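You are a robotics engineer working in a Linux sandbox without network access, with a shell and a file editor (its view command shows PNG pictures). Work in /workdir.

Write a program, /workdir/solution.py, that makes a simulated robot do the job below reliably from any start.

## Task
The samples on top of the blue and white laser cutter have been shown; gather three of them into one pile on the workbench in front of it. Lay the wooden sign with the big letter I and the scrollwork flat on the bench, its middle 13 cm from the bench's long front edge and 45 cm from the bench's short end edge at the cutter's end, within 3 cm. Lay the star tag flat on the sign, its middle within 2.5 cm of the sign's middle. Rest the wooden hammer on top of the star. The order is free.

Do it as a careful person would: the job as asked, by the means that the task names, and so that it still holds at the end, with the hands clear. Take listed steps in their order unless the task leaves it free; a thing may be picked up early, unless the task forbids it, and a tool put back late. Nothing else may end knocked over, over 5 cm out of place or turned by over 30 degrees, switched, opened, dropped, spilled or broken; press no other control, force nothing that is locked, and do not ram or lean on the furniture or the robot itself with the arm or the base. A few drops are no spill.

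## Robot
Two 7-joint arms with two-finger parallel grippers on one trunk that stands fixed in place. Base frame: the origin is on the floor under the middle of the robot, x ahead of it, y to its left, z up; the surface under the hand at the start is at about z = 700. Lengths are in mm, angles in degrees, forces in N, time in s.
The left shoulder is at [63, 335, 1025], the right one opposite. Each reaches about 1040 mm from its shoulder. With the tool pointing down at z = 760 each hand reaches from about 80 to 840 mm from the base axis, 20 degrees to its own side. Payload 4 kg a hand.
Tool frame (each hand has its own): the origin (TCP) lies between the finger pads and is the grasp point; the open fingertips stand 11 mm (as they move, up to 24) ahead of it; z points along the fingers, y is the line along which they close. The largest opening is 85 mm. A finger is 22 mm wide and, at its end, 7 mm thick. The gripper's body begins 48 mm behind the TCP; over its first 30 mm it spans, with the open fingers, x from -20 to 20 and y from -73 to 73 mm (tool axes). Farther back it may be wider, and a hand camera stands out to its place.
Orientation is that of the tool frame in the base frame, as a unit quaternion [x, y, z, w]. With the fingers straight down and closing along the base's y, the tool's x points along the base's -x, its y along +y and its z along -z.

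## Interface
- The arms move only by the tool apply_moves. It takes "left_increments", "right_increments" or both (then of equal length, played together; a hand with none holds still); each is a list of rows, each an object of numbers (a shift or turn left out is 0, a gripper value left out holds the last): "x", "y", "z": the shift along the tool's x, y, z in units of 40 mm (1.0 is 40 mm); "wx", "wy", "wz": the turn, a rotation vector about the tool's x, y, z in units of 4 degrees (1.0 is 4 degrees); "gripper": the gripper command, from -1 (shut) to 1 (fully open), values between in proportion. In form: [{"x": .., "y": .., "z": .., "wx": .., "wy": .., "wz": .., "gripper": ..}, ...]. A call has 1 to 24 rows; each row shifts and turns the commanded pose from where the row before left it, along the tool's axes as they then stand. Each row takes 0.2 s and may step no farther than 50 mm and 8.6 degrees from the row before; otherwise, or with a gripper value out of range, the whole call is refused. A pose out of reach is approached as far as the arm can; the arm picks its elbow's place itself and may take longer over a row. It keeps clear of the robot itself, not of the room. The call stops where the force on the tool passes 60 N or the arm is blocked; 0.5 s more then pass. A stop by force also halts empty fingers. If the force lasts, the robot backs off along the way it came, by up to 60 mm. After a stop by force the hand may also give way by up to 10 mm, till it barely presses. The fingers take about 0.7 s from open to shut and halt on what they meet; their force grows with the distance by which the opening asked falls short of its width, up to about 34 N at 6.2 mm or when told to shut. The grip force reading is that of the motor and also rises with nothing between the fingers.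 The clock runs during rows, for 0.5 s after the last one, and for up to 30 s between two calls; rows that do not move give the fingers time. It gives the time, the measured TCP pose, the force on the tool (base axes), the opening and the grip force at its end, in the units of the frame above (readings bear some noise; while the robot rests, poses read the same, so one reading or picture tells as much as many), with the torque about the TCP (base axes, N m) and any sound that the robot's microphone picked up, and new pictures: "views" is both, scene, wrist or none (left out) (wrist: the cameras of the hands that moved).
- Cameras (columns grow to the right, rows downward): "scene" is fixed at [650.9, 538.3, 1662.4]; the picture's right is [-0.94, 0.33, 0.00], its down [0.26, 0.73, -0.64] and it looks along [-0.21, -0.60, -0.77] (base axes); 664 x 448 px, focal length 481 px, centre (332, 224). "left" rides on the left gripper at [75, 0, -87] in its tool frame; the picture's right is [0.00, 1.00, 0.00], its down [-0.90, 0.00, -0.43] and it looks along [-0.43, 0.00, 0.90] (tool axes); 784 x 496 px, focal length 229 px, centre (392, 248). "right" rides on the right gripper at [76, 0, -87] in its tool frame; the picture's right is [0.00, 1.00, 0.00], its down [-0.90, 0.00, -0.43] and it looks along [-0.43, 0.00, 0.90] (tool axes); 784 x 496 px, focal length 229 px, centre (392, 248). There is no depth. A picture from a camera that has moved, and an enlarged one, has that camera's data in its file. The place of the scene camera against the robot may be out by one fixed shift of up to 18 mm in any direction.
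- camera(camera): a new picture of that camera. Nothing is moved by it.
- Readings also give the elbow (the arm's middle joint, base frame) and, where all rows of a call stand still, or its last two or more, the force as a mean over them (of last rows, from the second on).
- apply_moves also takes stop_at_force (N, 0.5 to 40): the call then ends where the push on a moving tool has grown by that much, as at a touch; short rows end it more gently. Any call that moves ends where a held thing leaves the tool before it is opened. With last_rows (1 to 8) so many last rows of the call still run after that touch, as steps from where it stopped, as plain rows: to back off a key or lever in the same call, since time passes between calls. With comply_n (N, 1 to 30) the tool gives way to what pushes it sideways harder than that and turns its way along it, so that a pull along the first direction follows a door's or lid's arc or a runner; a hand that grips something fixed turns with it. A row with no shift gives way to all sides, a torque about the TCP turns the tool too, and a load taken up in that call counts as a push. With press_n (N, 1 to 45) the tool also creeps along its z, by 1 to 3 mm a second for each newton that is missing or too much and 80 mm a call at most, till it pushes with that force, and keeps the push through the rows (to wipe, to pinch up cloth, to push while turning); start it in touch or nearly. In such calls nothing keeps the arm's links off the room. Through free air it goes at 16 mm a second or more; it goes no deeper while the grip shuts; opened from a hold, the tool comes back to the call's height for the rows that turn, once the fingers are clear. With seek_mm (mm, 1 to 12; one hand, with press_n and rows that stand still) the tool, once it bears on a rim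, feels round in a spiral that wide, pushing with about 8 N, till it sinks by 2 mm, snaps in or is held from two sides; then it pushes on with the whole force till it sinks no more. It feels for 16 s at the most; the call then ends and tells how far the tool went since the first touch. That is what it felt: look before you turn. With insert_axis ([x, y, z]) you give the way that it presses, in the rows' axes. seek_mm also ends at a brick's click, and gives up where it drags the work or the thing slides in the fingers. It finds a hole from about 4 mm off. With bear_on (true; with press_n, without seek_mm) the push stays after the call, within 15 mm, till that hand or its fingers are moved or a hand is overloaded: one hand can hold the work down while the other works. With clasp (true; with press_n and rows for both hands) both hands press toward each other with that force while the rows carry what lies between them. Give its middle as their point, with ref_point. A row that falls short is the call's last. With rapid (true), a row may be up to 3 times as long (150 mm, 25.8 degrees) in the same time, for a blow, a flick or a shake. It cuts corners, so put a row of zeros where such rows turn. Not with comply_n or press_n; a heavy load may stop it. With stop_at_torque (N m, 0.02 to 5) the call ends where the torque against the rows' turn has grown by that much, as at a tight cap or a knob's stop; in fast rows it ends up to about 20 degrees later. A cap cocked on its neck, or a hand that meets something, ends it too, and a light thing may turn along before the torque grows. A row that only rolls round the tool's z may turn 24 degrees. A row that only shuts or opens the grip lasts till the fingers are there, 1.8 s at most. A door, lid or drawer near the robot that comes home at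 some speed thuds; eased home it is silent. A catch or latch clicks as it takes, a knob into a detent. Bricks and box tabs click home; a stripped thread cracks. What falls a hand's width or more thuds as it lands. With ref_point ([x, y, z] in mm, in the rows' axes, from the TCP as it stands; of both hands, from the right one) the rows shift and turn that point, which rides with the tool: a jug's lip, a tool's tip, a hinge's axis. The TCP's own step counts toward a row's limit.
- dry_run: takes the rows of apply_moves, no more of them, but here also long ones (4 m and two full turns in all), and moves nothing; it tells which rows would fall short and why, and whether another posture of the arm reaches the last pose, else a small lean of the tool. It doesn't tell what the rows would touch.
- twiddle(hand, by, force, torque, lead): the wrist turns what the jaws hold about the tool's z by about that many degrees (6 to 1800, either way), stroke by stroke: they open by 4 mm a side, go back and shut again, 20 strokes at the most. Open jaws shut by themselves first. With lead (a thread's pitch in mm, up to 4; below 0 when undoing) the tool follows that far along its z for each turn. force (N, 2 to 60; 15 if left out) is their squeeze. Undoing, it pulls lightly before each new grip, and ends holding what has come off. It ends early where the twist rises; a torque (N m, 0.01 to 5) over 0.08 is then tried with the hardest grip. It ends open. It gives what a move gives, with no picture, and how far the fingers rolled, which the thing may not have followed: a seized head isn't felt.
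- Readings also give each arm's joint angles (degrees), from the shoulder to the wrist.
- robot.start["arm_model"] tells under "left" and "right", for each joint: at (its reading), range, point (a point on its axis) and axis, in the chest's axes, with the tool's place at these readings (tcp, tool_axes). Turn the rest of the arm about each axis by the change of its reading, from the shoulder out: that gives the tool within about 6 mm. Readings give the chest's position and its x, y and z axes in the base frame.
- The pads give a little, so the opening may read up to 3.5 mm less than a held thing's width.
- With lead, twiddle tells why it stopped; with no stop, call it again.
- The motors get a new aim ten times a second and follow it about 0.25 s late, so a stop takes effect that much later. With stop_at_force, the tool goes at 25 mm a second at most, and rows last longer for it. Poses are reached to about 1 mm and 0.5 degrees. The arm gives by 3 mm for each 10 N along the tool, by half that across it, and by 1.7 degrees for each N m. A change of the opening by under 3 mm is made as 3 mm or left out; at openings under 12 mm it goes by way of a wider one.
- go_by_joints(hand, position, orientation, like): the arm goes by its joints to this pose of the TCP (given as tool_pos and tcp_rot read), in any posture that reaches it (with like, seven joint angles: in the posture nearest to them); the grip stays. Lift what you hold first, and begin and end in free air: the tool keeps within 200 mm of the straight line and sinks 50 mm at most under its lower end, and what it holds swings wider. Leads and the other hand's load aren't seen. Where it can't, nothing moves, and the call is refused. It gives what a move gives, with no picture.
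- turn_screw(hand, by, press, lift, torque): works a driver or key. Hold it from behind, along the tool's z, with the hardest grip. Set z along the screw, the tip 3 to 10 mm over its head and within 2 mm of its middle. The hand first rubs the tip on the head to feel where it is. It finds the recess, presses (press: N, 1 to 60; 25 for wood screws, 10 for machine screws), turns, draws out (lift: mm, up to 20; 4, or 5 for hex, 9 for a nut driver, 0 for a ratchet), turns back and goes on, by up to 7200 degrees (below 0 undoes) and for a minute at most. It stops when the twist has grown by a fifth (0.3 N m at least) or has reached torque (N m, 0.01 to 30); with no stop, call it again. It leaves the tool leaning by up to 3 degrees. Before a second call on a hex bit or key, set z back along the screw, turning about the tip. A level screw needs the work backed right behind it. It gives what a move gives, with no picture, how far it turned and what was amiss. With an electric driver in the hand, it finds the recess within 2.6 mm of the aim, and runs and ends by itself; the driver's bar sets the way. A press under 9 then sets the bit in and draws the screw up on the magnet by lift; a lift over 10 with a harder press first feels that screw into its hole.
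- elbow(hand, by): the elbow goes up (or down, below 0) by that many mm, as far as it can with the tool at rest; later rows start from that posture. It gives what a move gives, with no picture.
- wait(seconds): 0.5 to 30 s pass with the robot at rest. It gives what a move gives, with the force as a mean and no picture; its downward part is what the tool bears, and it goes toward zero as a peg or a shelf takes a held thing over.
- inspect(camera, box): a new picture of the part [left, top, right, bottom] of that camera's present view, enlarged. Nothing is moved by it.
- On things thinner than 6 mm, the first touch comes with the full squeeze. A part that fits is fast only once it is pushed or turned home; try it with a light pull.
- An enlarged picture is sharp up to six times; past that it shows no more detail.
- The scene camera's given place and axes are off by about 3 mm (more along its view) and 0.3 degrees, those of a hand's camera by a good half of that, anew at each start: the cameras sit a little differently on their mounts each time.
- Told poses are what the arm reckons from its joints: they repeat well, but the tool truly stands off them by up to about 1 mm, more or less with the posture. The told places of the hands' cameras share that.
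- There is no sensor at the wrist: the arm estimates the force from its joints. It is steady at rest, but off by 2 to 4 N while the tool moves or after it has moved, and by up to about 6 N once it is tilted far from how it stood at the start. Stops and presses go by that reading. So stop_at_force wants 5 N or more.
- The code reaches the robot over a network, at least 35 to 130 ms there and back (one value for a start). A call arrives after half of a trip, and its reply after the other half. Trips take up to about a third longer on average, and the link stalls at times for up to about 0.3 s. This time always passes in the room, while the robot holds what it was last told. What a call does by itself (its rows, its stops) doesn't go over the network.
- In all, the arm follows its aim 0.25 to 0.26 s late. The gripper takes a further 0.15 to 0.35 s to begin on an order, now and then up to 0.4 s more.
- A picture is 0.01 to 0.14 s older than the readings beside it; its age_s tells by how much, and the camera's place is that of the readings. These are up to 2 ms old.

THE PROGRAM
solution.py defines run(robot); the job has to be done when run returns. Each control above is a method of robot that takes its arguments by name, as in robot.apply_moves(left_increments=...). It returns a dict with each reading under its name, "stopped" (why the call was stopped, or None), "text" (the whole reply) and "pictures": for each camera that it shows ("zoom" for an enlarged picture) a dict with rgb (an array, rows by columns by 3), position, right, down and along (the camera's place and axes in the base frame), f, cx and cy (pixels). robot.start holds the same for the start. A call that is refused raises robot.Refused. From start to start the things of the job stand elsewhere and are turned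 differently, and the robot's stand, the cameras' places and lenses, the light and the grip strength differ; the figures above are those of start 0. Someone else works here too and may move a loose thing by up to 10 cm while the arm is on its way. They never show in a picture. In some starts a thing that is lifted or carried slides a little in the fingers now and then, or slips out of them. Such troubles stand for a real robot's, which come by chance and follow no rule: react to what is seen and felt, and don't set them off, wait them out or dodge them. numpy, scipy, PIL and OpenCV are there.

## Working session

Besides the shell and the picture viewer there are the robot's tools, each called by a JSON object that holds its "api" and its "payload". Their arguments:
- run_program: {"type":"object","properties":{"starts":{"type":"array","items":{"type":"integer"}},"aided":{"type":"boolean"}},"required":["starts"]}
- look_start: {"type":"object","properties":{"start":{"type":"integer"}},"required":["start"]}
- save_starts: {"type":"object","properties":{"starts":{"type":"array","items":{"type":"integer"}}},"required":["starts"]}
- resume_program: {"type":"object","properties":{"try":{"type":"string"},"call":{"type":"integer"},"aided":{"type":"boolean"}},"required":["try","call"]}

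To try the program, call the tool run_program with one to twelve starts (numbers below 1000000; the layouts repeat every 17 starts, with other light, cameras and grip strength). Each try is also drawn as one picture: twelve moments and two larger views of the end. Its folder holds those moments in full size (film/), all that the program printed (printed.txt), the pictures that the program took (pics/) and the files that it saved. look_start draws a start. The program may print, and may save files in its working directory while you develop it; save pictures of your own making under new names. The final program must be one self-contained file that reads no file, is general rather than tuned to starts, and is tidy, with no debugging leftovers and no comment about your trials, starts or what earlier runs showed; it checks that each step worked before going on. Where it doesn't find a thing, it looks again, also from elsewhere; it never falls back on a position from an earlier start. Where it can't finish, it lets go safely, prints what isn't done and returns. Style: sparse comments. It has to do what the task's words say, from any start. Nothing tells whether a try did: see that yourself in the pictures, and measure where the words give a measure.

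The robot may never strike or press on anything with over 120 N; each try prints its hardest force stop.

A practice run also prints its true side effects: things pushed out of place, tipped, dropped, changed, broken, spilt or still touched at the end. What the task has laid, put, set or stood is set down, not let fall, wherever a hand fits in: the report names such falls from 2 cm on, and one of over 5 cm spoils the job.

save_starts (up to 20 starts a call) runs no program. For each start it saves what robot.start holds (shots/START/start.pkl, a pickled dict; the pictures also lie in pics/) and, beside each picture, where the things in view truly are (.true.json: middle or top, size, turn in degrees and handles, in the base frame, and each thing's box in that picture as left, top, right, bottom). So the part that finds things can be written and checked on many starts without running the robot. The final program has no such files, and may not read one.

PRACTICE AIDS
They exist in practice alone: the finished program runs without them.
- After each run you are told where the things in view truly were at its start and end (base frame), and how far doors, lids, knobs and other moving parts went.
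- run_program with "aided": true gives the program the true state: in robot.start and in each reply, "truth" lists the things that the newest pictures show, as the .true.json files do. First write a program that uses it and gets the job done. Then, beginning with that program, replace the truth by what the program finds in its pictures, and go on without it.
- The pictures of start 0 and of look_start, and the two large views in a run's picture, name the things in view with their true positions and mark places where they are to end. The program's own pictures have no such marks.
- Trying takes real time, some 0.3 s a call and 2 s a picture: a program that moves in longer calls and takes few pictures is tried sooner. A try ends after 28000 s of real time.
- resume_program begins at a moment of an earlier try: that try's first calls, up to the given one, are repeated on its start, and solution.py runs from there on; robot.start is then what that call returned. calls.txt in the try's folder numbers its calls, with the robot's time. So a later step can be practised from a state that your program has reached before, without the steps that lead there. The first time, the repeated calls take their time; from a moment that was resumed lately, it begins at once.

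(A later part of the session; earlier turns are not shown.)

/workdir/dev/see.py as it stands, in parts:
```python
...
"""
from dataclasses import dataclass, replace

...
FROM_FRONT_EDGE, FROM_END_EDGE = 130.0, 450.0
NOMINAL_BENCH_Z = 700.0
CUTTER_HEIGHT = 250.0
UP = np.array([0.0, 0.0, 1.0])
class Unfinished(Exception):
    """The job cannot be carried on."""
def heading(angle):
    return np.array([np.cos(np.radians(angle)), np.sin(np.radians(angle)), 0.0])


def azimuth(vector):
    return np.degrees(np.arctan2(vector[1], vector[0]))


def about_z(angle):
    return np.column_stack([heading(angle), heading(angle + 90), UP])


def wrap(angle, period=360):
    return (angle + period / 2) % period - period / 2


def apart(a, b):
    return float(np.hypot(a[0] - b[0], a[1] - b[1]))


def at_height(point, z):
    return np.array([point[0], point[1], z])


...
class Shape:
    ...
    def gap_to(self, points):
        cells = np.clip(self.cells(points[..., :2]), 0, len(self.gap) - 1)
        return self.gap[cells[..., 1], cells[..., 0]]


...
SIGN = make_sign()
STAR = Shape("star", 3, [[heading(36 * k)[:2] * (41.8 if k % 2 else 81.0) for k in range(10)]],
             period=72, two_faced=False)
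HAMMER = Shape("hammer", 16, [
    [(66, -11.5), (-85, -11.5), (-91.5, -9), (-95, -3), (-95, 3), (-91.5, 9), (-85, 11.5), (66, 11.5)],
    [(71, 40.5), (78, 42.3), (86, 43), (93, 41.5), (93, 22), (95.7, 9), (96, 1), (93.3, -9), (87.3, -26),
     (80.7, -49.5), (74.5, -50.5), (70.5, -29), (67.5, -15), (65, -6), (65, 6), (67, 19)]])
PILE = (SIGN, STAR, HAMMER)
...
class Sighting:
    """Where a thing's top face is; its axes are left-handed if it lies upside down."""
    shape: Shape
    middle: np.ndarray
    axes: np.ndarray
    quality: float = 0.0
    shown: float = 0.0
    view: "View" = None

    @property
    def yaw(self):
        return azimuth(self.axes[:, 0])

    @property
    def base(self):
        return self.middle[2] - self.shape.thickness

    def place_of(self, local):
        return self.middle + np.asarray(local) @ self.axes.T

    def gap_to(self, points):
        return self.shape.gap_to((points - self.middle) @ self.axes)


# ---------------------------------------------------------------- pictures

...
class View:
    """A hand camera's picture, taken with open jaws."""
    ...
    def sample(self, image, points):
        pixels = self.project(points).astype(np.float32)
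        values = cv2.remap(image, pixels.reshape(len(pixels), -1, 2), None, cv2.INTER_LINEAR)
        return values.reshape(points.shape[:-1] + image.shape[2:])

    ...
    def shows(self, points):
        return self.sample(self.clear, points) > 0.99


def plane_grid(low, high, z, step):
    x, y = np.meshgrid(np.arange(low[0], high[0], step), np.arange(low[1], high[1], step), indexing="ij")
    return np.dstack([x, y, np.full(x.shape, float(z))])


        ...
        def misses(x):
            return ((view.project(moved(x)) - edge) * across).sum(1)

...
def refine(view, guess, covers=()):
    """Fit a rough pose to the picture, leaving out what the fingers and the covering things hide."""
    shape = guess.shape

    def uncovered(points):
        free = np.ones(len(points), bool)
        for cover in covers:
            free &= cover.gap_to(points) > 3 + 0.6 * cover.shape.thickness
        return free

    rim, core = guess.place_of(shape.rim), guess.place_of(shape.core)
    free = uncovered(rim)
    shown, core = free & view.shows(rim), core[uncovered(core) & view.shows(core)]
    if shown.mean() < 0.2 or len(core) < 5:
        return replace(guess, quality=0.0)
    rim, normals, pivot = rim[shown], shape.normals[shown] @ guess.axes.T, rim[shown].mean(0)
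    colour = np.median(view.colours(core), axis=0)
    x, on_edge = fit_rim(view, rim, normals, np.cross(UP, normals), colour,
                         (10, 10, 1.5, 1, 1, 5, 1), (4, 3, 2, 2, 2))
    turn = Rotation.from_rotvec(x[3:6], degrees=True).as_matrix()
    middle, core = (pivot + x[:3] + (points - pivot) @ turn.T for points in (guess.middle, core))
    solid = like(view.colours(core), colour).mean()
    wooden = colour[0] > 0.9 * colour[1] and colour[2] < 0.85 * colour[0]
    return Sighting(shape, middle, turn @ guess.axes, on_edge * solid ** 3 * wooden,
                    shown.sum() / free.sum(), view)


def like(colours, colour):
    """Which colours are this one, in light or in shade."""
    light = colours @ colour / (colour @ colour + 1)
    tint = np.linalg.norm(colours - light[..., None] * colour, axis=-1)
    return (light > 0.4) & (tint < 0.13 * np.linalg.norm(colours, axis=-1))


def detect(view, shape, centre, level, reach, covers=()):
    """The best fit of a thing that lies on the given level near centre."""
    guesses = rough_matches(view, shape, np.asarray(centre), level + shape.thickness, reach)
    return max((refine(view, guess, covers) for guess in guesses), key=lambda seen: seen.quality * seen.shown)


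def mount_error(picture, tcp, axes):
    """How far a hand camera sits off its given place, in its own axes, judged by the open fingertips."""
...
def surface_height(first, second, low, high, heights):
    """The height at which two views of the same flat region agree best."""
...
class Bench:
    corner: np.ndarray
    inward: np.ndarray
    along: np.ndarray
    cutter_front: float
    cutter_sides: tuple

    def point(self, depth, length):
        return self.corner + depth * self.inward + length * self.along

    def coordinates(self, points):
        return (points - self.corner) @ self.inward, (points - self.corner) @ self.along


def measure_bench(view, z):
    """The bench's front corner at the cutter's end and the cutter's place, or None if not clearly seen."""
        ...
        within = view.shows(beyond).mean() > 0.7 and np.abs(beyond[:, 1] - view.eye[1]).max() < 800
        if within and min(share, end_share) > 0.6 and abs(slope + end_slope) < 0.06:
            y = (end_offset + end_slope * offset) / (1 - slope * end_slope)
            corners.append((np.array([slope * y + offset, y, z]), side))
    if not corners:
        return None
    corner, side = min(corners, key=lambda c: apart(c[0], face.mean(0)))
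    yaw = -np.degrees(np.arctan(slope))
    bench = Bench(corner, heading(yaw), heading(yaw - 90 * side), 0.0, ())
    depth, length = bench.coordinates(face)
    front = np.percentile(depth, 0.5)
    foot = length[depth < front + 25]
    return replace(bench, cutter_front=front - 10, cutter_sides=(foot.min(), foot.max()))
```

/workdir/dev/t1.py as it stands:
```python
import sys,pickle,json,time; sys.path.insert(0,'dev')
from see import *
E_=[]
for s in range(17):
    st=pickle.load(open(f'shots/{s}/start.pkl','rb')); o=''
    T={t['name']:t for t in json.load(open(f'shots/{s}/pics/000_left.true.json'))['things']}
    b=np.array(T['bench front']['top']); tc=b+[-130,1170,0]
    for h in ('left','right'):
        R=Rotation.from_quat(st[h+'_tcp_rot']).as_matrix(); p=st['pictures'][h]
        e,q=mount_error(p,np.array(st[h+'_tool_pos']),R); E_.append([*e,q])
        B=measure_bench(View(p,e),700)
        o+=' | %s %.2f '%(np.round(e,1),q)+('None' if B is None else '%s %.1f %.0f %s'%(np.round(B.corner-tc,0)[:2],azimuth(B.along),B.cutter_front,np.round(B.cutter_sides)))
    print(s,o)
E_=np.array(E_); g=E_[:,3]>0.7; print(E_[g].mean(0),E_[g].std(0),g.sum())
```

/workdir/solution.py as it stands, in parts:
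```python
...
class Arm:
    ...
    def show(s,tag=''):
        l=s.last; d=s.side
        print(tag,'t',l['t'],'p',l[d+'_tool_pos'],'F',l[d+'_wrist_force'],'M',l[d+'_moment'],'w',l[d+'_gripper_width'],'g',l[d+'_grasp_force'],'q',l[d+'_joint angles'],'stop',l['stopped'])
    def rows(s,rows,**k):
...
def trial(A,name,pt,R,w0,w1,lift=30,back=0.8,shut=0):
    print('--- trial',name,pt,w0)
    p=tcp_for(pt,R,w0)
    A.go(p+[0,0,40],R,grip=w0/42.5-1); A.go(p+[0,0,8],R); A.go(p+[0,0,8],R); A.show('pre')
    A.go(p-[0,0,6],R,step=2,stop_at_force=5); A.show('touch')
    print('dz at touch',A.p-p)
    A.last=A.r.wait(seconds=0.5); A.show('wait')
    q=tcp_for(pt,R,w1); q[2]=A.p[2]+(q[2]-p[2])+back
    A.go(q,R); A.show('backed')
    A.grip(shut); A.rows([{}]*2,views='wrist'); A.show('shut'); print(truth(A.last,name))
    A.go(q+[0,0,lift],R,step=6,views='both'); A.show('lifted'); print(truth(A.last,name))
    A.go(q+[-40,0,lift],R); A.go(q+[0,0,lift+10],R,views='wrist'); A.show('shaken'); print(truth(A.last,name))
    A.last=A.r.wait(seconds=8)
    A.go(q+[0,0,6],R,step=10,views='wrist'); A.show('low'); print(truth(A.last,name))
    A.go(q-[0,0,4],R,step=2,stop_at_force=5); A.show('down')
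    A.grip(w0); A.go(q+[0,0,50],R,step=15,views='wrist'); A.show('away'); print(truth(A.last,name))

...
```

```bash
cd /workdir; python3 - <<'E'
s=open('dev/see.py').read()
s=s.replace('''    view: "View" = None
''','''    view: "View" = None
    colour: np.ndarray = None
''').replace("shown.sum() / free.sum(), view)","shown.sum() / free.sum(), view, colour)")
s=s.replace('''    cutter_front: float
    cutter_sides: tuple
''','''    cutter_front: float = 0.0
    bare_depth: float = 0.0
''')
s=s.replace('''    bench = Bench(corner, heading(yaw), heading(yaw - 90 * side), 0.0, ())
    depth, length = bench.coordinates(face)
    front = np.percentile(depth, 0.5)
    foot = length[depth < front + 25]
    return replace(bench, cutter_front=front - 10, cutter_sides=(foot.min(), foot.max()))''','''    bench = Bench(corner, heading(yaw), heading(yaw - 90 * side))
    depth, length = bench.coordinates(grid[wood])
    near_goal = depth[np.abs(length - FROM_END_EDGE) < 200]
    return replace(bench, cutter_front=np.percentile(bench.coordinates(face)[0], 0.5) - 25,
                   bare_depth=np.percentile(near_goal, 99.5) if len(near_goal) else 0.0)''')
s=s.replace("from dataclasses import dataclass, replace","from collections import Counter\nfrom dataclasses import dataclass, replace\nfrom itertools import product")
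open('dev/see.py','w').write(s)
t=open('dev/t1.py').read().replace("np.round(B.cutter_sides)","np.round(B.bare_depth)")
open('dev/t1.py','w').write(t)
E
python3 dev/t1.py
cat > dev/act.py <<'E'


# ---------------------------------------------------------------- hands

OPEN = 85.0
SHOULDERS = {"left": np.array([63.0, 335.0, 1025.0]), "right": np.array([63.0, -335.0, 1025.0])}
CAMERA_IN_TOOL = np.array([75.0, 0.0, -87.0])
ROBOT_FRONT, ROBOT_PLATE_TOP = 185.0, 890.0
# Balls that enclose the hand: middle in the tool frame, and radius.
HAND_HULL = np.array([(0, 45, 0, 15), (0, -45, 0, 15), (0, 50, -63, 30), (0, -50, -63, 30),
                      (75, 0, -87, 45), (0, 0, -170, 60), (0, 0, -310, 75)])


@dataclass
class Pose:
    """The camera's side faces yaw; the fingers point down, by lean toward yaw and by roll to its left."""
    tcp: np.ndarray
    yaw: float
    lean: float = 0.0
    roll: float = 0.0

    @property
    def axes(self):
        return Rotation.from_euler("ZYX", (self.yaw, -self.lean, 180 + self.roll), degrees=True).as_matrix()

    @property
    def wrist(self):
        return self.tcp - 310 * self.axes[:, 2]

    def shifted(self, shift):
        return replace(self, tcp=self.tcp + shift)

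    def raised(self, rise):
        return self.shifted(rise * UP)

    def no_lower_than(self, z):
        return self.raised(max(0.0, z - self.tcp[2]))


def tip_length(opening):
    return np.sqrt(57 ** 2 - (opening / 2 - 5.5) ** 2) - 32.3


def tip_depth(pose, opening):
    """How far below the TCP the lowest corner of the fingertips is."""
    x, y, z = np.abs(pose.axes[2])
    return 11 * x + (opening / 2 + 7) * y + tip_length(opening) * z


class Hand:
    def __init__(self, robot, side):
        self.robot, self.side, self.reply = robot, side, robot.start
        self.shoulder = SHOULDERS[side]
        self.rest = Pose(np.array([330.0, np.sign(self.shoulder[1]) * 480, 1100.0]), 0.0)
        error, quality = mount_error(robot.start["pictures"][side], self.pose.tcp, self.pose.axes)
        self.mount_error = error * (quality > 0.6)

    def reading(self, name):
        return np.asarray(self.reply[f"{self.side}_{name}"], float)

    @property
    def pose(self):
        yaw, pitch, roll = Rotation.from_quat(self.reading("tcp_rot")).as_euler("ZYX", degrees=True)
        return Pose(self.reading("tool_pos"), yaw, -pitch, wrap(roll - 180))

    @property
    def view(self):
        return View(self.reply["pictures"][self.side], self.mount_error)

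    def twist(self, pose):
        return wrap(pose.yaw - azimuth(pose.wrist - self.shoulder))

    def unwound_yaw(self, pose):
        """The yaw, counted so that the wrist never turns through its limit."""
        return azimuth(pose.wrist - self.shoulder) + self.twist(pose)

    def rows(self, path, step, turn):
        states = [np.array([*p.tcp, self.unwound_yaw(p), p.lean, p.roll]) for p in [self.pose, *path]]
        poses = [self.pose]
        for a, b in zip(states, states[1:]):
            count = max(np.linalg.norm(b[:3] - a[:3]) / step, np.linalg.norm(b[3:] - a[3:]) / turn)
            if count > 1e-3:
                poses += [Pose(s[:3], *s[3:]) for s in np.linspace(a, b, int(count) + 2)[1:]]
        rows = []
        for p, q in zip(poses, poses[1:]):
            shift = p.axes.T @ (q.tcp - p.tcp) / 40
            spin = Rotation.from_matrix(p.axes.T @ q.axes).as_rotvec(degrees=True) / 4
            rows.append(dict(zip(("x", "y", "z", "wx", "wy", "wz"), map(float, (*shift, *spin)))))
        return rows or [{}]

    def play(self, rows, **options):
        self.reply = self.robot.apply_moves(**{f"{self.side}_increments": rows}, **options)
        return not self.reply["stopped"]

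    def move(self, *path, step=35, **options):
        """Go through the poses; False if something stopped the hand."""
        rows = self.rows(path, step, 6.5)
        return all(self.play(rows[i:i + 24], **options) for i in range(0, len(rows), 24))

    def can_follow(self, path):
        rows = self.rows(path, 400, 50)
        try:
            reply = self.robot.dry_run(**{f"{self.side}_increments": rows[:24]})
        except self.robot.Refused:
            return False
        return "fall short" not in reply["text"]

    def set_jaws(self, opening):
        self.play([{"gripper": opening / OPEN * 2 - 1}])

    def holds(self, grip):
        return abs(self.reading("gripper_width") - grip.width) < grip.leeway and self.reading("grasp_force") > 3

    def photograph(self, pose):
        """Settle on the pose and take a picture there."""
        self.play(self.rows([pose], 35, 6.5)[:22] + [{}], views="wrist")
        return self.view


# ---------------------------------------------------------------- grips

@dataclass(frozen=True)
class Grip:
    point: tuple    # middle of the fingertips on the thing
    turn: float     # the hand's yaw against the thing's
    width: float
    leeway: float
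    opening: float
    squeeze: float  # the opening asked for when holding
    rise: float     # from touching the ground to where the jaws close
    leans: tuple    # the best first
    rolls: tuple = (0,)
    cost: float = 0.0


GRIPS = {
    # Beside the long stem of the I, between the scrolls and the serif.
    SIGN: [Grip((57, 0.8), 0, 27, 5, 40, 20, -2, (15, 20, 25, 30, 35)),
           Grip((41.5, 0.8), 180, 27, 5, 40, 20, -2, (20, 25, 30), cost=2)],
    # Across the two notches behind a tip.
    STAR: [Grip(tuple(-10.5 * heading(turn)[:2]), turn, 80.5, 3.5, OPEN, 74, -2, (30, 25, 35))
           for turn in range(0, 360, 72)],
    # The handle at the balance point, or else the head.
    HAMMER: [Grip((25, 0), turn, 23, 5, 50, 0, 5, (0, 10, 20, 30), (0, 6, -6, 12, -12)) for turn in (0, 180)]
    + [Grip((81, 30), turn, 23, 6, 50, 0, 5, (10, 20, 30, 40), cost=5) for turn in (90, 270)],
}


def grasp_pose(seen, grip, lean, roll=0.0):
    """Where the open fingertips touch the ground beside the thing."""
    pose = Pose(seen.place_of((*grip.point, 0)), azimuth(seen.axes @ heading(grip.turn)), lean, roll)
    tcp = pose.tcp - tip_length(grip.width) * pose.axes[:, 2]
    ground = pose.tcp[2] - seen.shape.thickness
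    return replace(pose, tcp=at_height(tcp, ground + tip_depth(pose, grip.opening)))


def footing_cost(seen, grip):
    """Fingertips must not come down on a red control, and had better not on another sample."""
    forward = seen.axes @ heading(grip.turn)
    spots = np.array([seen.place_of((*grip.point, 0)) + along * forward + side * across * np.cross(UP, forward)
                      for along in (-13, -9, -5) for across in grip.opening / 2 + np.array([3, 6, 9])
                      for side in (1, -1)])
    colours = seen.view.colours(spots)[seen.view.shows(spots) & (seen.gap_to(spots) > 3)]
    red = (colours[:, 0] > 100) & (colours[:, 0] > 2.2 * colours[:, 1]) & (colours[:, 1] < 1.5 * colours[:, 2] + 10)
    return 10 * red.any() + 4 * like(colours, seen.colour).sum() / len(spots)


def free_side(seen):
    """The direction away from the samples that lie against this one."""
    grid = plane_grid(seen.middle - 120, seen.middle + 120, seen.middle[2], 3.0)
    gap, offset = seen.gap_to(grid), grid - seen.middle
    crowd = like(seen.view.colours(grid), seen.colour) & seen.view.shows(grid) & (gap > 5) & (gap < 25)
    push = -(offset[crowd] / (np.linalg.norm(offset[crowd], axis=1) * gap[crowd])[:, None]).sum(0)
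    return push / max(np.linalg.norm(push), 1.0)


@dataclass
class Plan:
    hand: Hand
    grip: Grip
    lean: float
    roll: float
    target: Sighting

    def pick_pose(self, seen):
        return grasp_pose(seen, self.grip, self.lean, self.roll)

    def check_pose(self, seen):
        """Just over the grasp, set back so that the camera sees half of the thing."""
        pose = self.pick_pose(seen)
        forward = heading(pose.yaw)
        pose = pose.shifted(-forward * max(0.0, (pose.tcp - seen.middle) @ forward + 20))
        return pose.raised(28 + seen.shape.thickness)

    @property
    def place_pose(self):
        return grasp_pose(self.target, self.grip, self.lean).raised(self.grip.rise + 2)


# ---------------------------------------------------------------- the job

class Job:
    MAX_STEPS = 30
    FOUND, RECOGNISED = 0.42, 0.35

    def __init__(self, robot):
        self.hands = [Hand(robot, side) for side in SHOULDERS]
        self.active = self.hands[0]
        self.bench, self.top = None, NOMINAL_BENCH_Z + CUTTER_HEIGHT
        self.known, self.last_place, self.set_down = {}, {}, set()
        self.misses = Counter()

    # -- getting about

    @property
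    def bench_z(self):
        return self.top - CUTTER_HEIGHT

    def over_cutter(self, point):
        return self.bench.coordinates(point)[0] > self.bench.cutter_front

    def ground_under(self, point):
        return at_height(point, self.top if self.over_cutter(point) else self.bench_z)

    def strain(self, hand, pose):
        """How awkward a pose is for an arm; infinite if it is out of reach or too near an obstacle."""
        reach, twist = np.linalg.norm(pose.wrist - hand.shoulder), abs(hand.twist(pose))
        room = np.inf
        if pose.tcp[2] < self.top:
            balls = pose.tcp + HAND_HULL[:, :3] @ pose.axes.T
            to_cutter = np.maximum(self.bench.cutter_front - self.bench.coordinates(balls)[0], balls[:, 2] - self.top)
            to_robot = np.maximum(balls[:, 0] - ROBOT_FRONT, balls[:, 2] - ROBOT_PLATE_TOP)
            room = (np.minimum(to_cutter, to_robot) - HAND_HULL[:, 3]).min()
        if not 290 < reach < 722 or twist > 150 or room < 0:
            return np.inf
        return max(0, reach - 680) / 15 + max(0, 350 - reach) / 20 + (twist / 120) ** 2 + max(0, 40 - room) / 20

    def route(self, hand, pose):
        safe = self.top + 70
        return [hand.pose.no_lower_than(safe), pose.no_lower_than(safe), pose]

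    def travel(self, hand, pose):
        if not hand.move(*self.route(hand, pose)):
            raise Unfinished(f"the {hand.side} arm was stopped: {hand.reply['stopped']}")

    def park(self, hand):
        if np.linalg.norm(hand.pose.tcp - hand.rest.tcp) > 30:
            self.travel(hand, hand.rest)

    def choose(self, options):
        """The cheapest of (cost, hand, path, result) that the arm can follow, with the other arm parked."""
        options = sorted((o for o in options if np.isfinite(o[0])), key=lambda o: o[0] + 1.5 * (o[1] is not self.active))
        for hand in dict.fromkeys(option[1] for option in options):
            for other in self.hands:
                if other is not hand:
                    self.park(other)
            self.active = hand
            own = [option for option in options if option[1] is hand]
            for _, _, path, result in own[:6] + own[6:90:6]:
                if hand.can_follow(path()):
                    return result
        return None

    # -- looking

    def look(self, spot, distance=250, unlike=None):
        """A picture of the spot from above, if any arm gets there; from another side than the view unlike."""
        options = []
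        for hand, yaw, lean in product(self.hands, range(-120, 121, 15), (10, 20, 30, 40)):
            pose = Pose(spot, yaw, lean)
            pose = pose.shifted(-pose.axes @ (CAMERA_IN_TOOL + (0, 0, distance)))
            cost = self.strain(hand, pose) + lean / 20 + abs(wrap(yaw - hand.pose.yaw)) / 150
            if unlike is not None:
                cost += 5 * max(0.0, unlike.axes[:, 0] @ pose.axes[:, 1] - 0.4)
            options.append((cost, hand, lambda hand=hand, pose=pose: self.route(hand, pose), pose))
        pose = self.choose(options)
        if pose is None:
            return None
        self.travel(self.active, pose)
        return self.active.photograph(pose)

    def measure_room(self):
        """Find the bench's edges and the cutter's height; gives the pictures taken of the cutter's top."""
        views = [hand.view for hand in self.hands]
        for x, y, yaw in (330, 250, 0), (400, 150, -90), (300, 300, 90), (None, None, None):
            if any(measure_bench(view, self.bench_z) for view in views):
                break
            if x is None:
                raise Unfinished("the bench's edges were not found")
            pose = Pose(np.array([x, y, 1200.0]), yaw, 10)
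            self.park(self.hands[1])
            self.travel(self.hands[0], pose)
            views = [self.hands[0].photograph(pose)]
        self.bench = self.bench_from(views)
        middle = at_height(self.bench.point(self.bench.cutter_front + 160, FROM_END_EDGE), self.top)
        pair = [self.look(middle + shift * self.bench.along, 320) for shift in (-130, 130)]
        if None in pair:
            raise Unfinished("the cutter's top cannot be looked at")
        self.top = surface_height(*pair, middle - (130, 250, 0), middle + (130, 250, 0),
                                  self.top + np.arange(-60, 61, 5)) - 4
        self.bench = self.bench_from(views) or self.bench
        return pair

    def bench_from(self, views):
        found = [bench for bench in (measure_bench(view, self.bench_z) for view in views) if bench]
        if found and apart(found[0].corner, found[-1].corner) < 25:
            return replace(found[0], corner=np.mean([bench.corner for bench in found], axis=0),
                           bare_depth=np.mean([bench.bare_depth for bench in found]))
        return found[0] if found else None

    def covers(self, shape):
        return [self.known[later] for later in PILE[PILE.index(shape) + 1:] if later in self.known]

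    def search(self, view, shape):
        """The thing, wherever the picture shows most of it on the cutter or on the bench."""
        found = []
        for level, reach in (self.top, (220, 350)), (self.bench_z, (200, 350)):
            on_top = level == self.top
            depth = self.bench.cutter_front + 180 if on_top else self.bench.cutter_front / 2
            centre = self.bench.point(depth, self.bench.coordinates(view.eye)[1])
            if view.eye[2] > level + 120:
                found.append(detect(view, shape, centre, level, reach, self.covers(shape)))
        found = [seen for seen in found if seen.quality > self.FOUND and seen.shown > 0.7]
        return max(found, key=lambda seen: seen.quality * seen.shown, default=None)

    def recognise(self, view, expected):
        """The thing, if the picture shows it at or near where it is expected."""
        shape, covers = expected.shape, self.covers(expected.shape)
        same = refine(view, refine(view, expected, covers), covers)
        near = detect(view, shape, expected.middle, expected.base, 30, covers)
        seen = near if near.quality * near.shown > same.quality * same.shown + 0.05 else same
        return seen if seen.quality > self.RECOGNISED else None

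    def forget(self, shape, place):
        self.known.pop(shape, None)
        self.set_down.discard(shape)
        self.last_place[shape] = place

    def find(self, shape):
        """Look where the thing last was, then over the cutter's top and the bench, then from other sides."""
        front = self.bench.cutter_front
        spots = [self.ground_under(self.bench.point(depth, FROM_END_EDGE + shift))
                 for depth in (front + 150, front / 2) for shift in (0, -250, 250)]
        if shape in self.last_place:
            last = self.ground_under(self.last_place[shape])
            spots = [last] + sorted(spots, key=lambda spot: apart(spot, last))
        views = {}
        for distance, (index, spot) in product((260, 330), enumerate(spots)):
            view = views[index] = self.look(spot, distance, views.get(index))
            seen = view and self.search(view, shape)
            if seen:
                self.known[shape] = seen
                return
        raise Unfinished(f"the {shape.name} was not found")

    def review(self, spot):
        """Look again at the things near a spot on the bench; those not seen there count as lost."""
        pending = [shape for shape in reversed(PILE)
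                   if shape in self.known and apart(self.known[shape].middle, spot) < 120]
        view = None
        for _ in range(3):
            view = pending and self.look(at_height(spot, self.bench_z), 230, view)
            for shape in list(pending) if view else ():
                seen = self.recognise(view, self.known[shape])
                if seen:
                    self.known[shape] = seen
                    pending.remove(shape)
        for shape in pending:
            self.forget(shape, self.known[shape].middle)

    # -- what goes where

    @property
    def goal(self):
        return at_height(self.bench.point(FROM_FRONT_EDGE, FROM_END_EDGE), self.bench_z)

    def in_place(self, shape):
        """Whether the thing and those under it were set down and seen where they belong."""
        pile = PILE[:PILE.index(shape) + 1]
        if not all(part in self.known and part in self.set_down for part in pile):
            return False
        seen = self.known[shape]
        if shape is SIGN:
            return apart(seen.middle, self.goal) < 20
        if shape is STAR:
            return self.in_place(SIGN) and apart(seen.middle, self.known[SIGN].middle) < 15
        return self.in_place(STAR) and apart(seen.place_of((22, 0, 0)), self.known[STAR].middle) < 28

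    def targets(self, shape, aside):
        """The poses in which the thing may be set down, each with a cost."""
        def lying(place, yaw, anchor=(0, 0, 0)):
            axes = about_z(yaw) * (1, np.sign(np.linalg.det(self.known[shape].axes)), 1)
            return Sighting(shape, place + shape.thickness * UP - axes @ anchor, axes)

        def overhang(target):
            depth = self.bench.coordinates(target.place_of(shape.rim))[0]
            return max(0.0, depth.max() + 15 - self.bench.bare_depth)

        yaws = range(0, 360, 12)
        if aside:
            spots = [self.goal + shift * self.bench.along for shift in (250, -250, 450)]
            others = [seen for seen in self.known.values() if seen.shape is not shape]
            return [(lying(spot, yaw), overhang(lying(spot, yaw)) / 5) for spot in spots for yaw in yaws
                    if all(apart(spot, seen.middle) > shape.radius + seen.shape.radius for seen in others)]
        if shape is SIGN:
            overhangs = [min(overhang(lying(self.goal, yaw)), 10) for yaw in yaws]
            return [(lying(self.goal - over * self.bench.inward, yaw), over / 5) for yaw, over in zip(yaws, overhangs)]
        if shape is STAR:
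            return [(lying(at_height(self.known[SIGN].middle, self.bench_z + 3), yaw), 0.0) for yaw in yaws]
        star = self.known[STAR]
        return [(lying(at_height(star.middle, self.bench_z + 6), star.yaw + turn, (15, 0, 0)),
                 abs(wrap(turn - 36, 72)) / 12) for turn in yaws]

    def blocker(self, shape):
        """The uppermost later thing that lies on this one or on the pile's place."""
        mine = self.known[shape]
        for seen in reversed(self.covers(shape)):
            on_it = mine.gap_to(seen.place_of(seen.shape.rim)).min() < 2 and seen.middle[2] > mine.middle[2] - 20
            if not self.over_cutter(seen.middle) and (
                    on_it or apart(seen.middle, self.goal) < seen.shape.radius + SIGN.radius + 10):
                return seen.shape
        return None

    # -- moving a thing

    def carry_route(self, seen, plan):
        """From the grasp to just over the target, going down in the lane between the robot and the cutter."""
        def in_lane(pose, middle):
            cutter = self.bench.point(self.bench.cutter_front, FROM_END_EDGE)[0]
            radius = seen.shape.radius
            return pose.shifted((np.clip(middle[0], ROBOT_FRONT + radius + 45, cutter - radius - 30) - middle[0], 0, 0))

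        lifted, end = plan.pick_pose(seen).raised(50), plan.place_pose
        low = in_lane(end, plan.target.middle).raised(50)
        start = lifted if self.over_cutter(seen.middle) else in_lane(lifted, seen.middle)
        return [lifted, start, low.no_lower_than(lifted.tcp[2]), low, end.raised(20)]

    def plan(self, seen, targets):
        options = []
        for hand, grip in product(self.hands, GRIPS[seen.shape]):
            fixed = grip.cost + footing_cost(seen, grip) + self.misses[grip]
            for rank, lean in enumerate(grip.leans):
                ends = [(self.strain(hand, grasp_pose(target, grip, lean)) + cost, target) for target, cost in targets]
                for roll in grip.rolls:
                    pick = grasp_pose(seen, grip, lean, roll)
                    start = fixed + 0.6 * rank + abs(roll) / 4 + self.strain(hand, pick.raised(35))
                    for end, target in ends if np.isfinite(start) else ():
                        plan = Plan(hand, grip, lean, roll, target)
                        cost = start + end + abs(wrap(target.yaw - seen.yaw)) / 200
                        options.append((cost, hand, lambda plan=plan: self.whole_route(seen, plan), plan))
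        return self.choose(options)

    def whole_route(self, seen, plan):
        return [*self.route(plan.hand, plan.check_pose(seen)), plan.pick_pose(seen),
                *self.carry_route(seen, plan), plan.place_pose]

    def pick(self, plan, seen):
        """Feel for the ground beside the thing and close the jaws; True if they hold it."""
        hand, grip, pose = plan.hand, plan.grip, plan.pick_pose(seen)
        hand.set_jaws(grip.opening)
        hand.move(pose.raised(22 + seen.shape.thickness))
        if hand.move(pose.raised(10), stop_at_force=8):
            hand.move(pose.raised(10))
            hand.move(pose.raised(-10), step=2, stop_at_force=5)
        hand.move(hand.pose.raised(grip.rise))
        hand.set_jaws(grip.squeeze)
        return hand.holds(grip)

    def carry(self, plan, seen, away):
        """Slide the thing free and take it over its target; False if it was lost on the way."""
        hand = plan.hand
        freed = hand.pose.shifted(6 * away + UP * max(1, 1 - plan.grip.rise))
        lifted, *onward = self.carry_route(seen, plan)
        return (hand.move(freed, step=4) and hand.move(lifted.shifted(6 * away), step=10) and hand.holds(plan.grip)
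                and hand.move(*onward, step=28) and hand.holds(plan.grip))

    def put_down(self, plan):
        """Lower the thing till it rests; True if it was held all the way."""
        hand, pose = plan.hand, plan.place_pose
        hand.move(pose.raised(18))
        for force in (5, 7, 9):
            if not hand.holds(plan.grip) or hand.pose.tcp[2] < pose.tcp[2] + 4:
                break
            hand.move(pose.raised(-10), step=3, stop_at_force=force)
        hand.move(hand.pose.raised(0.8))
        return hand.holds(plan.grip) or hand.pose.tcp[2] < pose.tcp[2] + 8

    def let_go(self, hand, grip):
        hand.set_jaws(grip.opening)
        hand.move(hand.pose.raised(30), step=15)
        hand.set_jaws(OPEN)

    def transfer(self, shape, aside):
        """One attempt at moving a thing; what came of it is left in known and set_down."""
        earlier = self.known[shape]
        plan = self.plan(earlier, self.targets(shape, aside))
        if plan is None:
            raise Unfinished(f"no arm can take the {shape.name} where it lies")
        hand, pose = plan.hand, plan.check_pose(earlier)
        self.travel(hand, pose.raised(30))
        clear = hand.move(pose, stop_at_force=12)
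        seen = clear and self.recognise(hand.photograph(pose), earlier)
        if not seen or apart(seen.middle, earlier.middle) > 15 or abs(wrap(seen.yaw - earlier.yaw, shape.period)) > 12:
            self.forget(shape, earlier.middle)
            return
        turn = seen.yaw - earlier.yaw
        seen = replace(seen, axes=about_z(wrap(turn, shape.period) - turn) @ seen.axes)
        self.set_down.discard(shape)
        if not self.pick(plan, seen):
            self.misses[plan.grip] += 1
            self.let_go(hand, plan.grip)
            self.forget(shape, seen.middle)
            return
        placed = self.carry(plan, seen, free_side(earlier)) and self.put_down(plan)
        if placed:
            self.known[shape] = plan.target
            self.set_down.add(shape)
        else:
            self.forget(shape, hand.pose.tcp)
            if hand.holds(plan.grip):
                self.lower_and_release(hand)
        self.let_go(hand, plan.grip)
        if placed:
            self.review(plan.target.middle)

    def lower_and_release(self, hand):
        """Set whatever the hand holds down where it is."""
        pose = hand.pose
        if hand.reading("gripper_width") < OPEN - 2 and hand.reading("grasp_force") > 3:
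            hand.move(replace(pose, tcp=at_height(pose.tcp, self.bench_z)), step=5, stop_at_force=6)
        hand.set_jaws(min(OPEN, float(hand.reading("gripper_width")) + 15))

    def work(self):
        views = self.measure_room()
        for shape in reversed(PILE):
            found = [seen for seen in (self.search(view, shape) for view in views) if seen]
            if found:
                self.known[shape] = max(found, key=lambda seen: seen.quality * seen.shown)
        for _ in range(self.MAX_STEPS):
            shape = next((shape for shape in PILE if not self.in_place(shape)), None)
            if shape is None:
                return
            if shape not in self.known:
                self.find(shape)
            blocker = self.blocker(shape)
            self.transfer(blocker or shape, aside=blocker is not None)
        raise Unfinished("too many attempts")

    def withdraw(self):
        for hand in self.hands:
            if hand.reading("gripper_width") < OPEN - 2:
                self.lower_and_release(hand)
            self.park(hand)


def run(robot):
    job = Job(robot)
    for stage in (job.work, job.withdraw):
        try:
            stage()
        except (Unfinished, robot.Refused) as reason:
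            print(f"Stopped: {reason}")
    missing = [shape.name for shape in PILE if not job.in_place(shape)]
    print(f"Not done: {', '.join(missing)} not in place." if missing else "The pile is complete.")
E
cat > dev/wrap.py <<'E'


# ================================================================ practice logging (not part of the program)
import json as _json, traceback as _tb
_S = dict(n=0, truth={}, t=0, log=[])
class _Proxy:
    def __init__(s, r):
        s._r = r; s.start = r.start; s.Refused = r.Refused; s._note('start', {}, r.start)
    def _note(s, name, k, rep):
        tr = rep.get('truth')
        if tr:
            for t in (tr['things'] if isinstance(tr, dict) else tr):
                for key in ('sign', 'star', 'hammer'):
                    if key in t['name'] and 'centre' in t: _S['truth'][key] = (t['centre'], t['yaw'], t['tilt'], _S['n'])
        _S['t'] = rep.get('t', _S['t'])
        if rep.get('pictures'): _S['log'].append(dict(n=_S['n'], cams=list(rep['pictures']), truth=dict(_S['truth'])))
        if rep.get('stopped') and 'stop_at_force' not in k: _p('  STOP', rep['stopped'][:150])
        if name == 'dry_run' and 'fall short' in rep['text']: _p('  dry:', rep['text'][:160].replace('\n', ' '))
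    def __getattr__(s, name):
        f = getattr(s._r, name)
        def g(**k):
            _S['n'] += 1
            try: rep = f(**k)
            except s.Refused as e:
                _p('  REFUSED', name, str(e)[:200]); raise
            s._note(name, k, rep); return rep
        return g
def _p(*a): print('%3d %5.1f' % (_S['n'], _S['t']), *a)
def _d(s):
    if not s: return 'None'
    o = '%s %s yaw %.1f f%d q %.2f/%.2f' % (s.shape.name, s.middle.round(1), s.yaw, np.sign(np.linalg.det(s.axes)), s.quality, s.shown)
    t = _S['truth'].get(s.shape.name)
    return o + (' T %s %s %s' % t[:3] if t and t[3] == _S['n'] else '')
def _hs(h): return 'p %s w %.1f g %.1f F %s' % (h.pose.tcp.round(1), h.reading('gripper_width'), h.reading('grasp_force'), h.reading('wrist_force'))
def _hook(cls, name, show):
    f = getattr(cls, name)
    def g(*a, **k):
        r = f(*a, **k); _p(name, show(r, *a, **k)); return r
    setattr(cls, name, g)
_hook(Job, 'measure_room', lambda r, j: 'top %.1f goal %s front %.0f bare %.0f mounts %s' % (j.top, j.goal.round(1), j.bench.cutter_front, j.bench.bare_depth, [h.mount_error.round(1) for h in j.hands]))
_hook(Job, 'look', lambda r, j, spot, *a, **k: '%s %s yaw %.0f lean %.0f' % (spot.round(), j.active.side, j.active.pose.yaw, j.active.pose.lean))
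_hook(Job, 'search', lambda r, j, v, s: s.name + ': ' + _d(r))
_hook(Job, 'recognise', lambda r, j, v, e: _d(r) + (' d %s' % (r.middle - e.middle).round(1) if r else ' ' + e.shape.name))
_hook(Job, 'plan', lambda r, j, s, t: r and '%s %s turn %d lean %d roll %d pickyaw %.0f placeyaw %.0f target %s away %s' % (s.shape.name, r.hand.side, r.grip.turn, r.lean, r.roll, r.pick_pose(s).yaw, r.place_pose.yaw, r.target.middle.round(1), free_side(s).round(1)[:2]))
_hook(Job, 'pick', lambda r, j, p, s: '%s %s off %s' % (r, _hs(p.hand), (p.hand.pose.tcp - p.pick_pose(s).tcp).round(1)))
_hook(Job, 'carry', lambda r, j, p, *a: '%s %s' % (r, _hs(p.hand)))
_hook(Job, 'put_down', lambda r, j, p: '%s %s off %s' % (r, _hs(p.hand), (p.hand.pose.tcp - p.place_pose.tcp).round(1)))
_run = run
def run(robot):
    try: _run(_Proxy(robot))
    except Exception: _tb.print_exc(); print('CRASH', _tb.format_exc()[-600:])
    _json.dump(_S['log'], open('log.json', 'w'))
E
cat dev/see.py dev/act.py dev/wrap.py > solution.py; python3 -c "import solution"
```

```text
0  | [ 0.3 -0.7  0. ] 0.89 [-1. -1.] -90.0 350 235.0 | [-0.5  2.3  3.2] 0.96 [ 4. -3.] -90.1 347 233.0
1  | [-0.2 -2.3  1.8] 0.90 [-5. -6.] -89.8 357 236.0 | [0.6 1.2 0.3] 0.97 [-1. -5.] -89.8 354 234.0
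2  | [ 0.8 -0.8  0.7] 0.93 [ 3. -4.] -90.0 343 232.0 | [ 0.1  2.  -0.5] 0.93 [ 3. -6.] -90.0 343 231.0
3  | [ 0.7 -2.1  2.6] 0.84 [ 4. -4.] -90.0 346 232.0 | [-0.1 -0.2  0.3] 0.91 [ 4. -5.] -90.1 341 233.0
4  | [-0.1  1.8 -0.9] 0.96 [ 1. -3.] -90.1 347 234.0 | [ 1.3 -0.2  3.6] 0.96 [ 5. -0.] -90.3 348 235.0
5  | [-0.7  0.7  1.6] 0.97 [ 2. -6.] -90.2 348 233.0 | [ 1.2 -3.5  2.7] 0.90 [ 3. -1.] -90.1 347 232.0
6  | [2.9 0.9 3.4] 0.89 [ 1. -0.] -90.1 343 233.0 | [-0.7 -0.6  1.7] 0.93 [-1. -5.] -89.8 340 234.0
7  | [1.9 1.  0.3] 0.91 [-1. -3.] -89.8 342 233.0 | [0.7 0.8 4.1] 0.93 [ 3. -5.] -90.1 342 232.0
8  | [-1.2  3.   1.1] 0.94 [ 1. -2.] -90.0 346 233.0 | [1.2 1.4 2.6] 0.94 [ 3. -0.] -89.9 347 233.0
9  | [-0.5 -1.1 -0.5] 0.93 [ 5. -4.] -90.2 357 233.0 | [ 0.2 -0.6  3.9] 0.99 [ 2. -1.] -90.2 357 236.0
10  | [ 0.6 -1.3  2.4] 0.89 [ 2. -4.] -89.9 345 231.0 | [-0.6 -2.9  2.6] 0.89 [-1. -6.] -89.7 341 233.0
11  | [0.4 2.3 2. ] 1.00 [ 3. -3.] -89.8 342 234.0 | [-1.1  1.   2.4] 0.84 [ 4. -5.] -90.0 341 233.0
12  | [0.4 0.4 1.4] 0.84 [7. 3.] -90.5 344 232.0 | [ 1.1 -0.1  2.7] 0.76 [ 4. -7.] -90.2 336 234.0
13  | [1.5 0.8 2.3] 0.93 [ 2. -3.] -89.9 344 231.0 | [-1.5  0.2  2.8] 0.93 [ 2. -0.] -90.0 348 233.0
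14  | [-0.2 -1.6  3.4] 0.89 [-2. -8.] -89.7 356 233.0 | [-0.9  0.5 -1.9] 0.96 [ 1. -2.] -89.9 347 234.0
15  | [0.6 1.2 2.5] 0.90 [ 3. -2.] -90.3 352 232.0 | [ 1.   1.2 -1.9] 1.00 [ 3. -3.] -90.2 351 234.0
16  | [-1.  -0.9  3.2] 0.96 [ 2. -2.] -90.1 349 234.0 | [ 0.2 -1.3  2.4] 0.90 [ 2. -1.] -90.0 343 234.0
[0.25291603 0.06569019 1.71695584 0.91890756] [0.94324413 1.52262182 1.58320997 0.04933174] 34
```

```bash
cd /workdir; sed -i 's/depth.max() + 15 - self.bench.bare_depth/depth.max() + 10 - self.bench.bare_depth/' dev/act.py; cat > dev/mk.sh <<'E'
cd /workdir; cat dev/see.py dev/act.py dev/wrap.py > solution.py; python3 -c "import solution" && rm -rf __pycache__
E
sh dev/mk.sh
```

```text
(no output)
```

{"api": "run_program", "payload": {"starts": [0], "aided": true}}

```text
start 0: the program ran to its end; ended at 353 s after 223 calls; force stops 0; side effects: none; picture: runs/008_start0/film.png
truly, at the start (base frame, mm): monogram sign middle [719.0, 49.0, 951.0], turned -90.0 degrees; bench front top [360.0, -620.0, 700.0], turned -90.0 degrees; star tag middle [651.0, -224.0, 951.0], turned -90.0 degrees; wooden hammer middle [700.0, 221.0, 959.0], turned 29.0 degrees; laser power switch middle [640.0, -323.0, 952.0], turned to 11.0 degrees (shut -11.0, open 11.0); beam ready key middle [677.0, -289.0, 954.0], slid to -0.0 (shut 0.0, open 3.0); pumpkin tag middle [740.0, -125.0, 951.0], turned -90.0 degrees; spider cutout middle [748.0, -109.0, 957.0], turned -36.0 degrees; spider cutout middle [747.0, -113.0, 954.0], turned -38.0 degrees
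truly, at the end (base frame, mm): monogram sign middle [362.0, 94.0, 701.0], turned -64.0 degrees; bench front top [360.0, -620.0, 700.0], turned -90.0 degrees; star tag middle [367.0, 96.0, 704.0], turned -84.0 degrees; wooden hammer middle [354.0, 82.0, 715.0], turned 37.0 degrees; laser power switch middle [640.0, -323.0, 952.0], turned to 11.0 degrees (shut -11.0, open 11.0); tube current knob middle [715.0, -339.0, 959.0], turned to 81.0 degrees (shut 0.0, open 270.0); console lead middle [517.0, -385.0, 703.0]
truly, parts that move: laser power switch turns from -11 (shut) to 11 (open) degrees: 11 at the start, 11 to 11 on the way, 11 at the end; beam ready key slides from 0 (shut) to 3 (open) mm: -0 at the start, -0 to -0 on the way, -0 at the end; test pulse key slides from 0 (shut) to 3 (open) mm: -0 at the start, -0 to -0 on the way, -0 at the end; tube current knob turns from 0 (shut) to 270 (open) degrees: 81 at the start, 81 to 81 on the way, 81 at the end; laser lid turns from 0 (shut) to 100 (open) degrees: -0 at the start, -0 to -0 on the way, -0 at the end; ammeter needle turns from 0 (shut) to 84 (open) degrees: 0 at the start, 0 to 0 on the way, 0 at the end
-0.2  2.8 -0.4]
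165 250.9 recognise None sign
169 262.8 look [349.  88. 701.] right yaw 75 lean 10
169 262.8 recognise None sign
172 269.3 look [349.  88. 701.] right yaw -0 lean 10
172 269.3 recognise None sign
175 275.1 look [363.  93. 701.] right yaw 60 lean 10
175 275.1 search sign: None
178 279.8 look [406.  97. 701.] right yaw 60 lean 10
178 279.8 search sign: None
181 285.4 look [ 406. -153.  701.] right yaw 90 lean 10
181 285.4 search sign: None
185 293.5 look [406. 347. 701.] right yaw 90 lean 10
185 293.5 search sign: None
188 298.6 look [731.  97. 951.] right yaw 45 lean 20
188 298.6 search sign: None
191 302.9 look [ 731. -153.  951.] right yaw 30 lean 10
191 302.9 search sign: None
195 312.8 look [731. 347. 951.] left yaw -0 lean 10
195 312.8 search sign: None
198 318.9 look [363.  93. 701.] left yaw -90 lean 10
198 318.9 search sign: None
201 322.7 look [406.  97. 701.] left yaw -75 lean 10
201 322.7 search sign: None
202 322.7   dry: left hand would fall short: row 2, 3 (row 2: joint 1 at its end (1 is at the shoulder); short by 16.0 mm and 0.0 degrees; another posture of the arm reaches the
203 322.7   dry: left hand would fall short: row 2, 3 (row 2: joint 1 at its end (1 is at the shoulder); short by 32.0 mm and 2.0 degrees; another posture of the arm reaches the
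204 322.7   dry: left hand would fall short: row 2, 3 (row 2: joint 1 at its end (1 is at the shoulder); short by 57.0 mm and 6.0 degrees; another posture of the arm reaches the
205 322.7   dry: left hand would fall short: row 2, 3 (row 2: joint 1 at its end (1 is at the shoulder); short by 14.0 mm and 1.0 degrees; another posture of the arm reaches the
206 322.7   dry: left hand would fall short: row 2, 3 (row 2: joint 1 at its end (1 is at the shoulder); short by 87.0 mm and 12.0 degrees; another posture of the arm reaches th
207 322.7   dry: left hand would fall short: row 2, 3 (row 2: joint 1 at its end (1 is at the shoulder); short by 26.0 mm and 3.0 degrees; another posture of the arm reaches the
210 328.0 look [ 406. -153.  701.] left yaw -75 lean 20
210 328.0 search sign: None
213 334.0 look [406. 347. 701.] left yaw -60 lean 10
213 334.0 search sign: None
216 339.2 look [731.  97. 951.] left yaw -45 lean 20
216 339.2 search sign: None
219 343.6 look [ 731. -153.  951.] left yaw -45 lean 30
219 343.6 search sign: None
222 349.4 look [731. 347. 951.] left yaw -45 lean 20
222 349.4 search sign: None
Stopped: the sign was not found
Not done: sign, star, hammer not in place.
```

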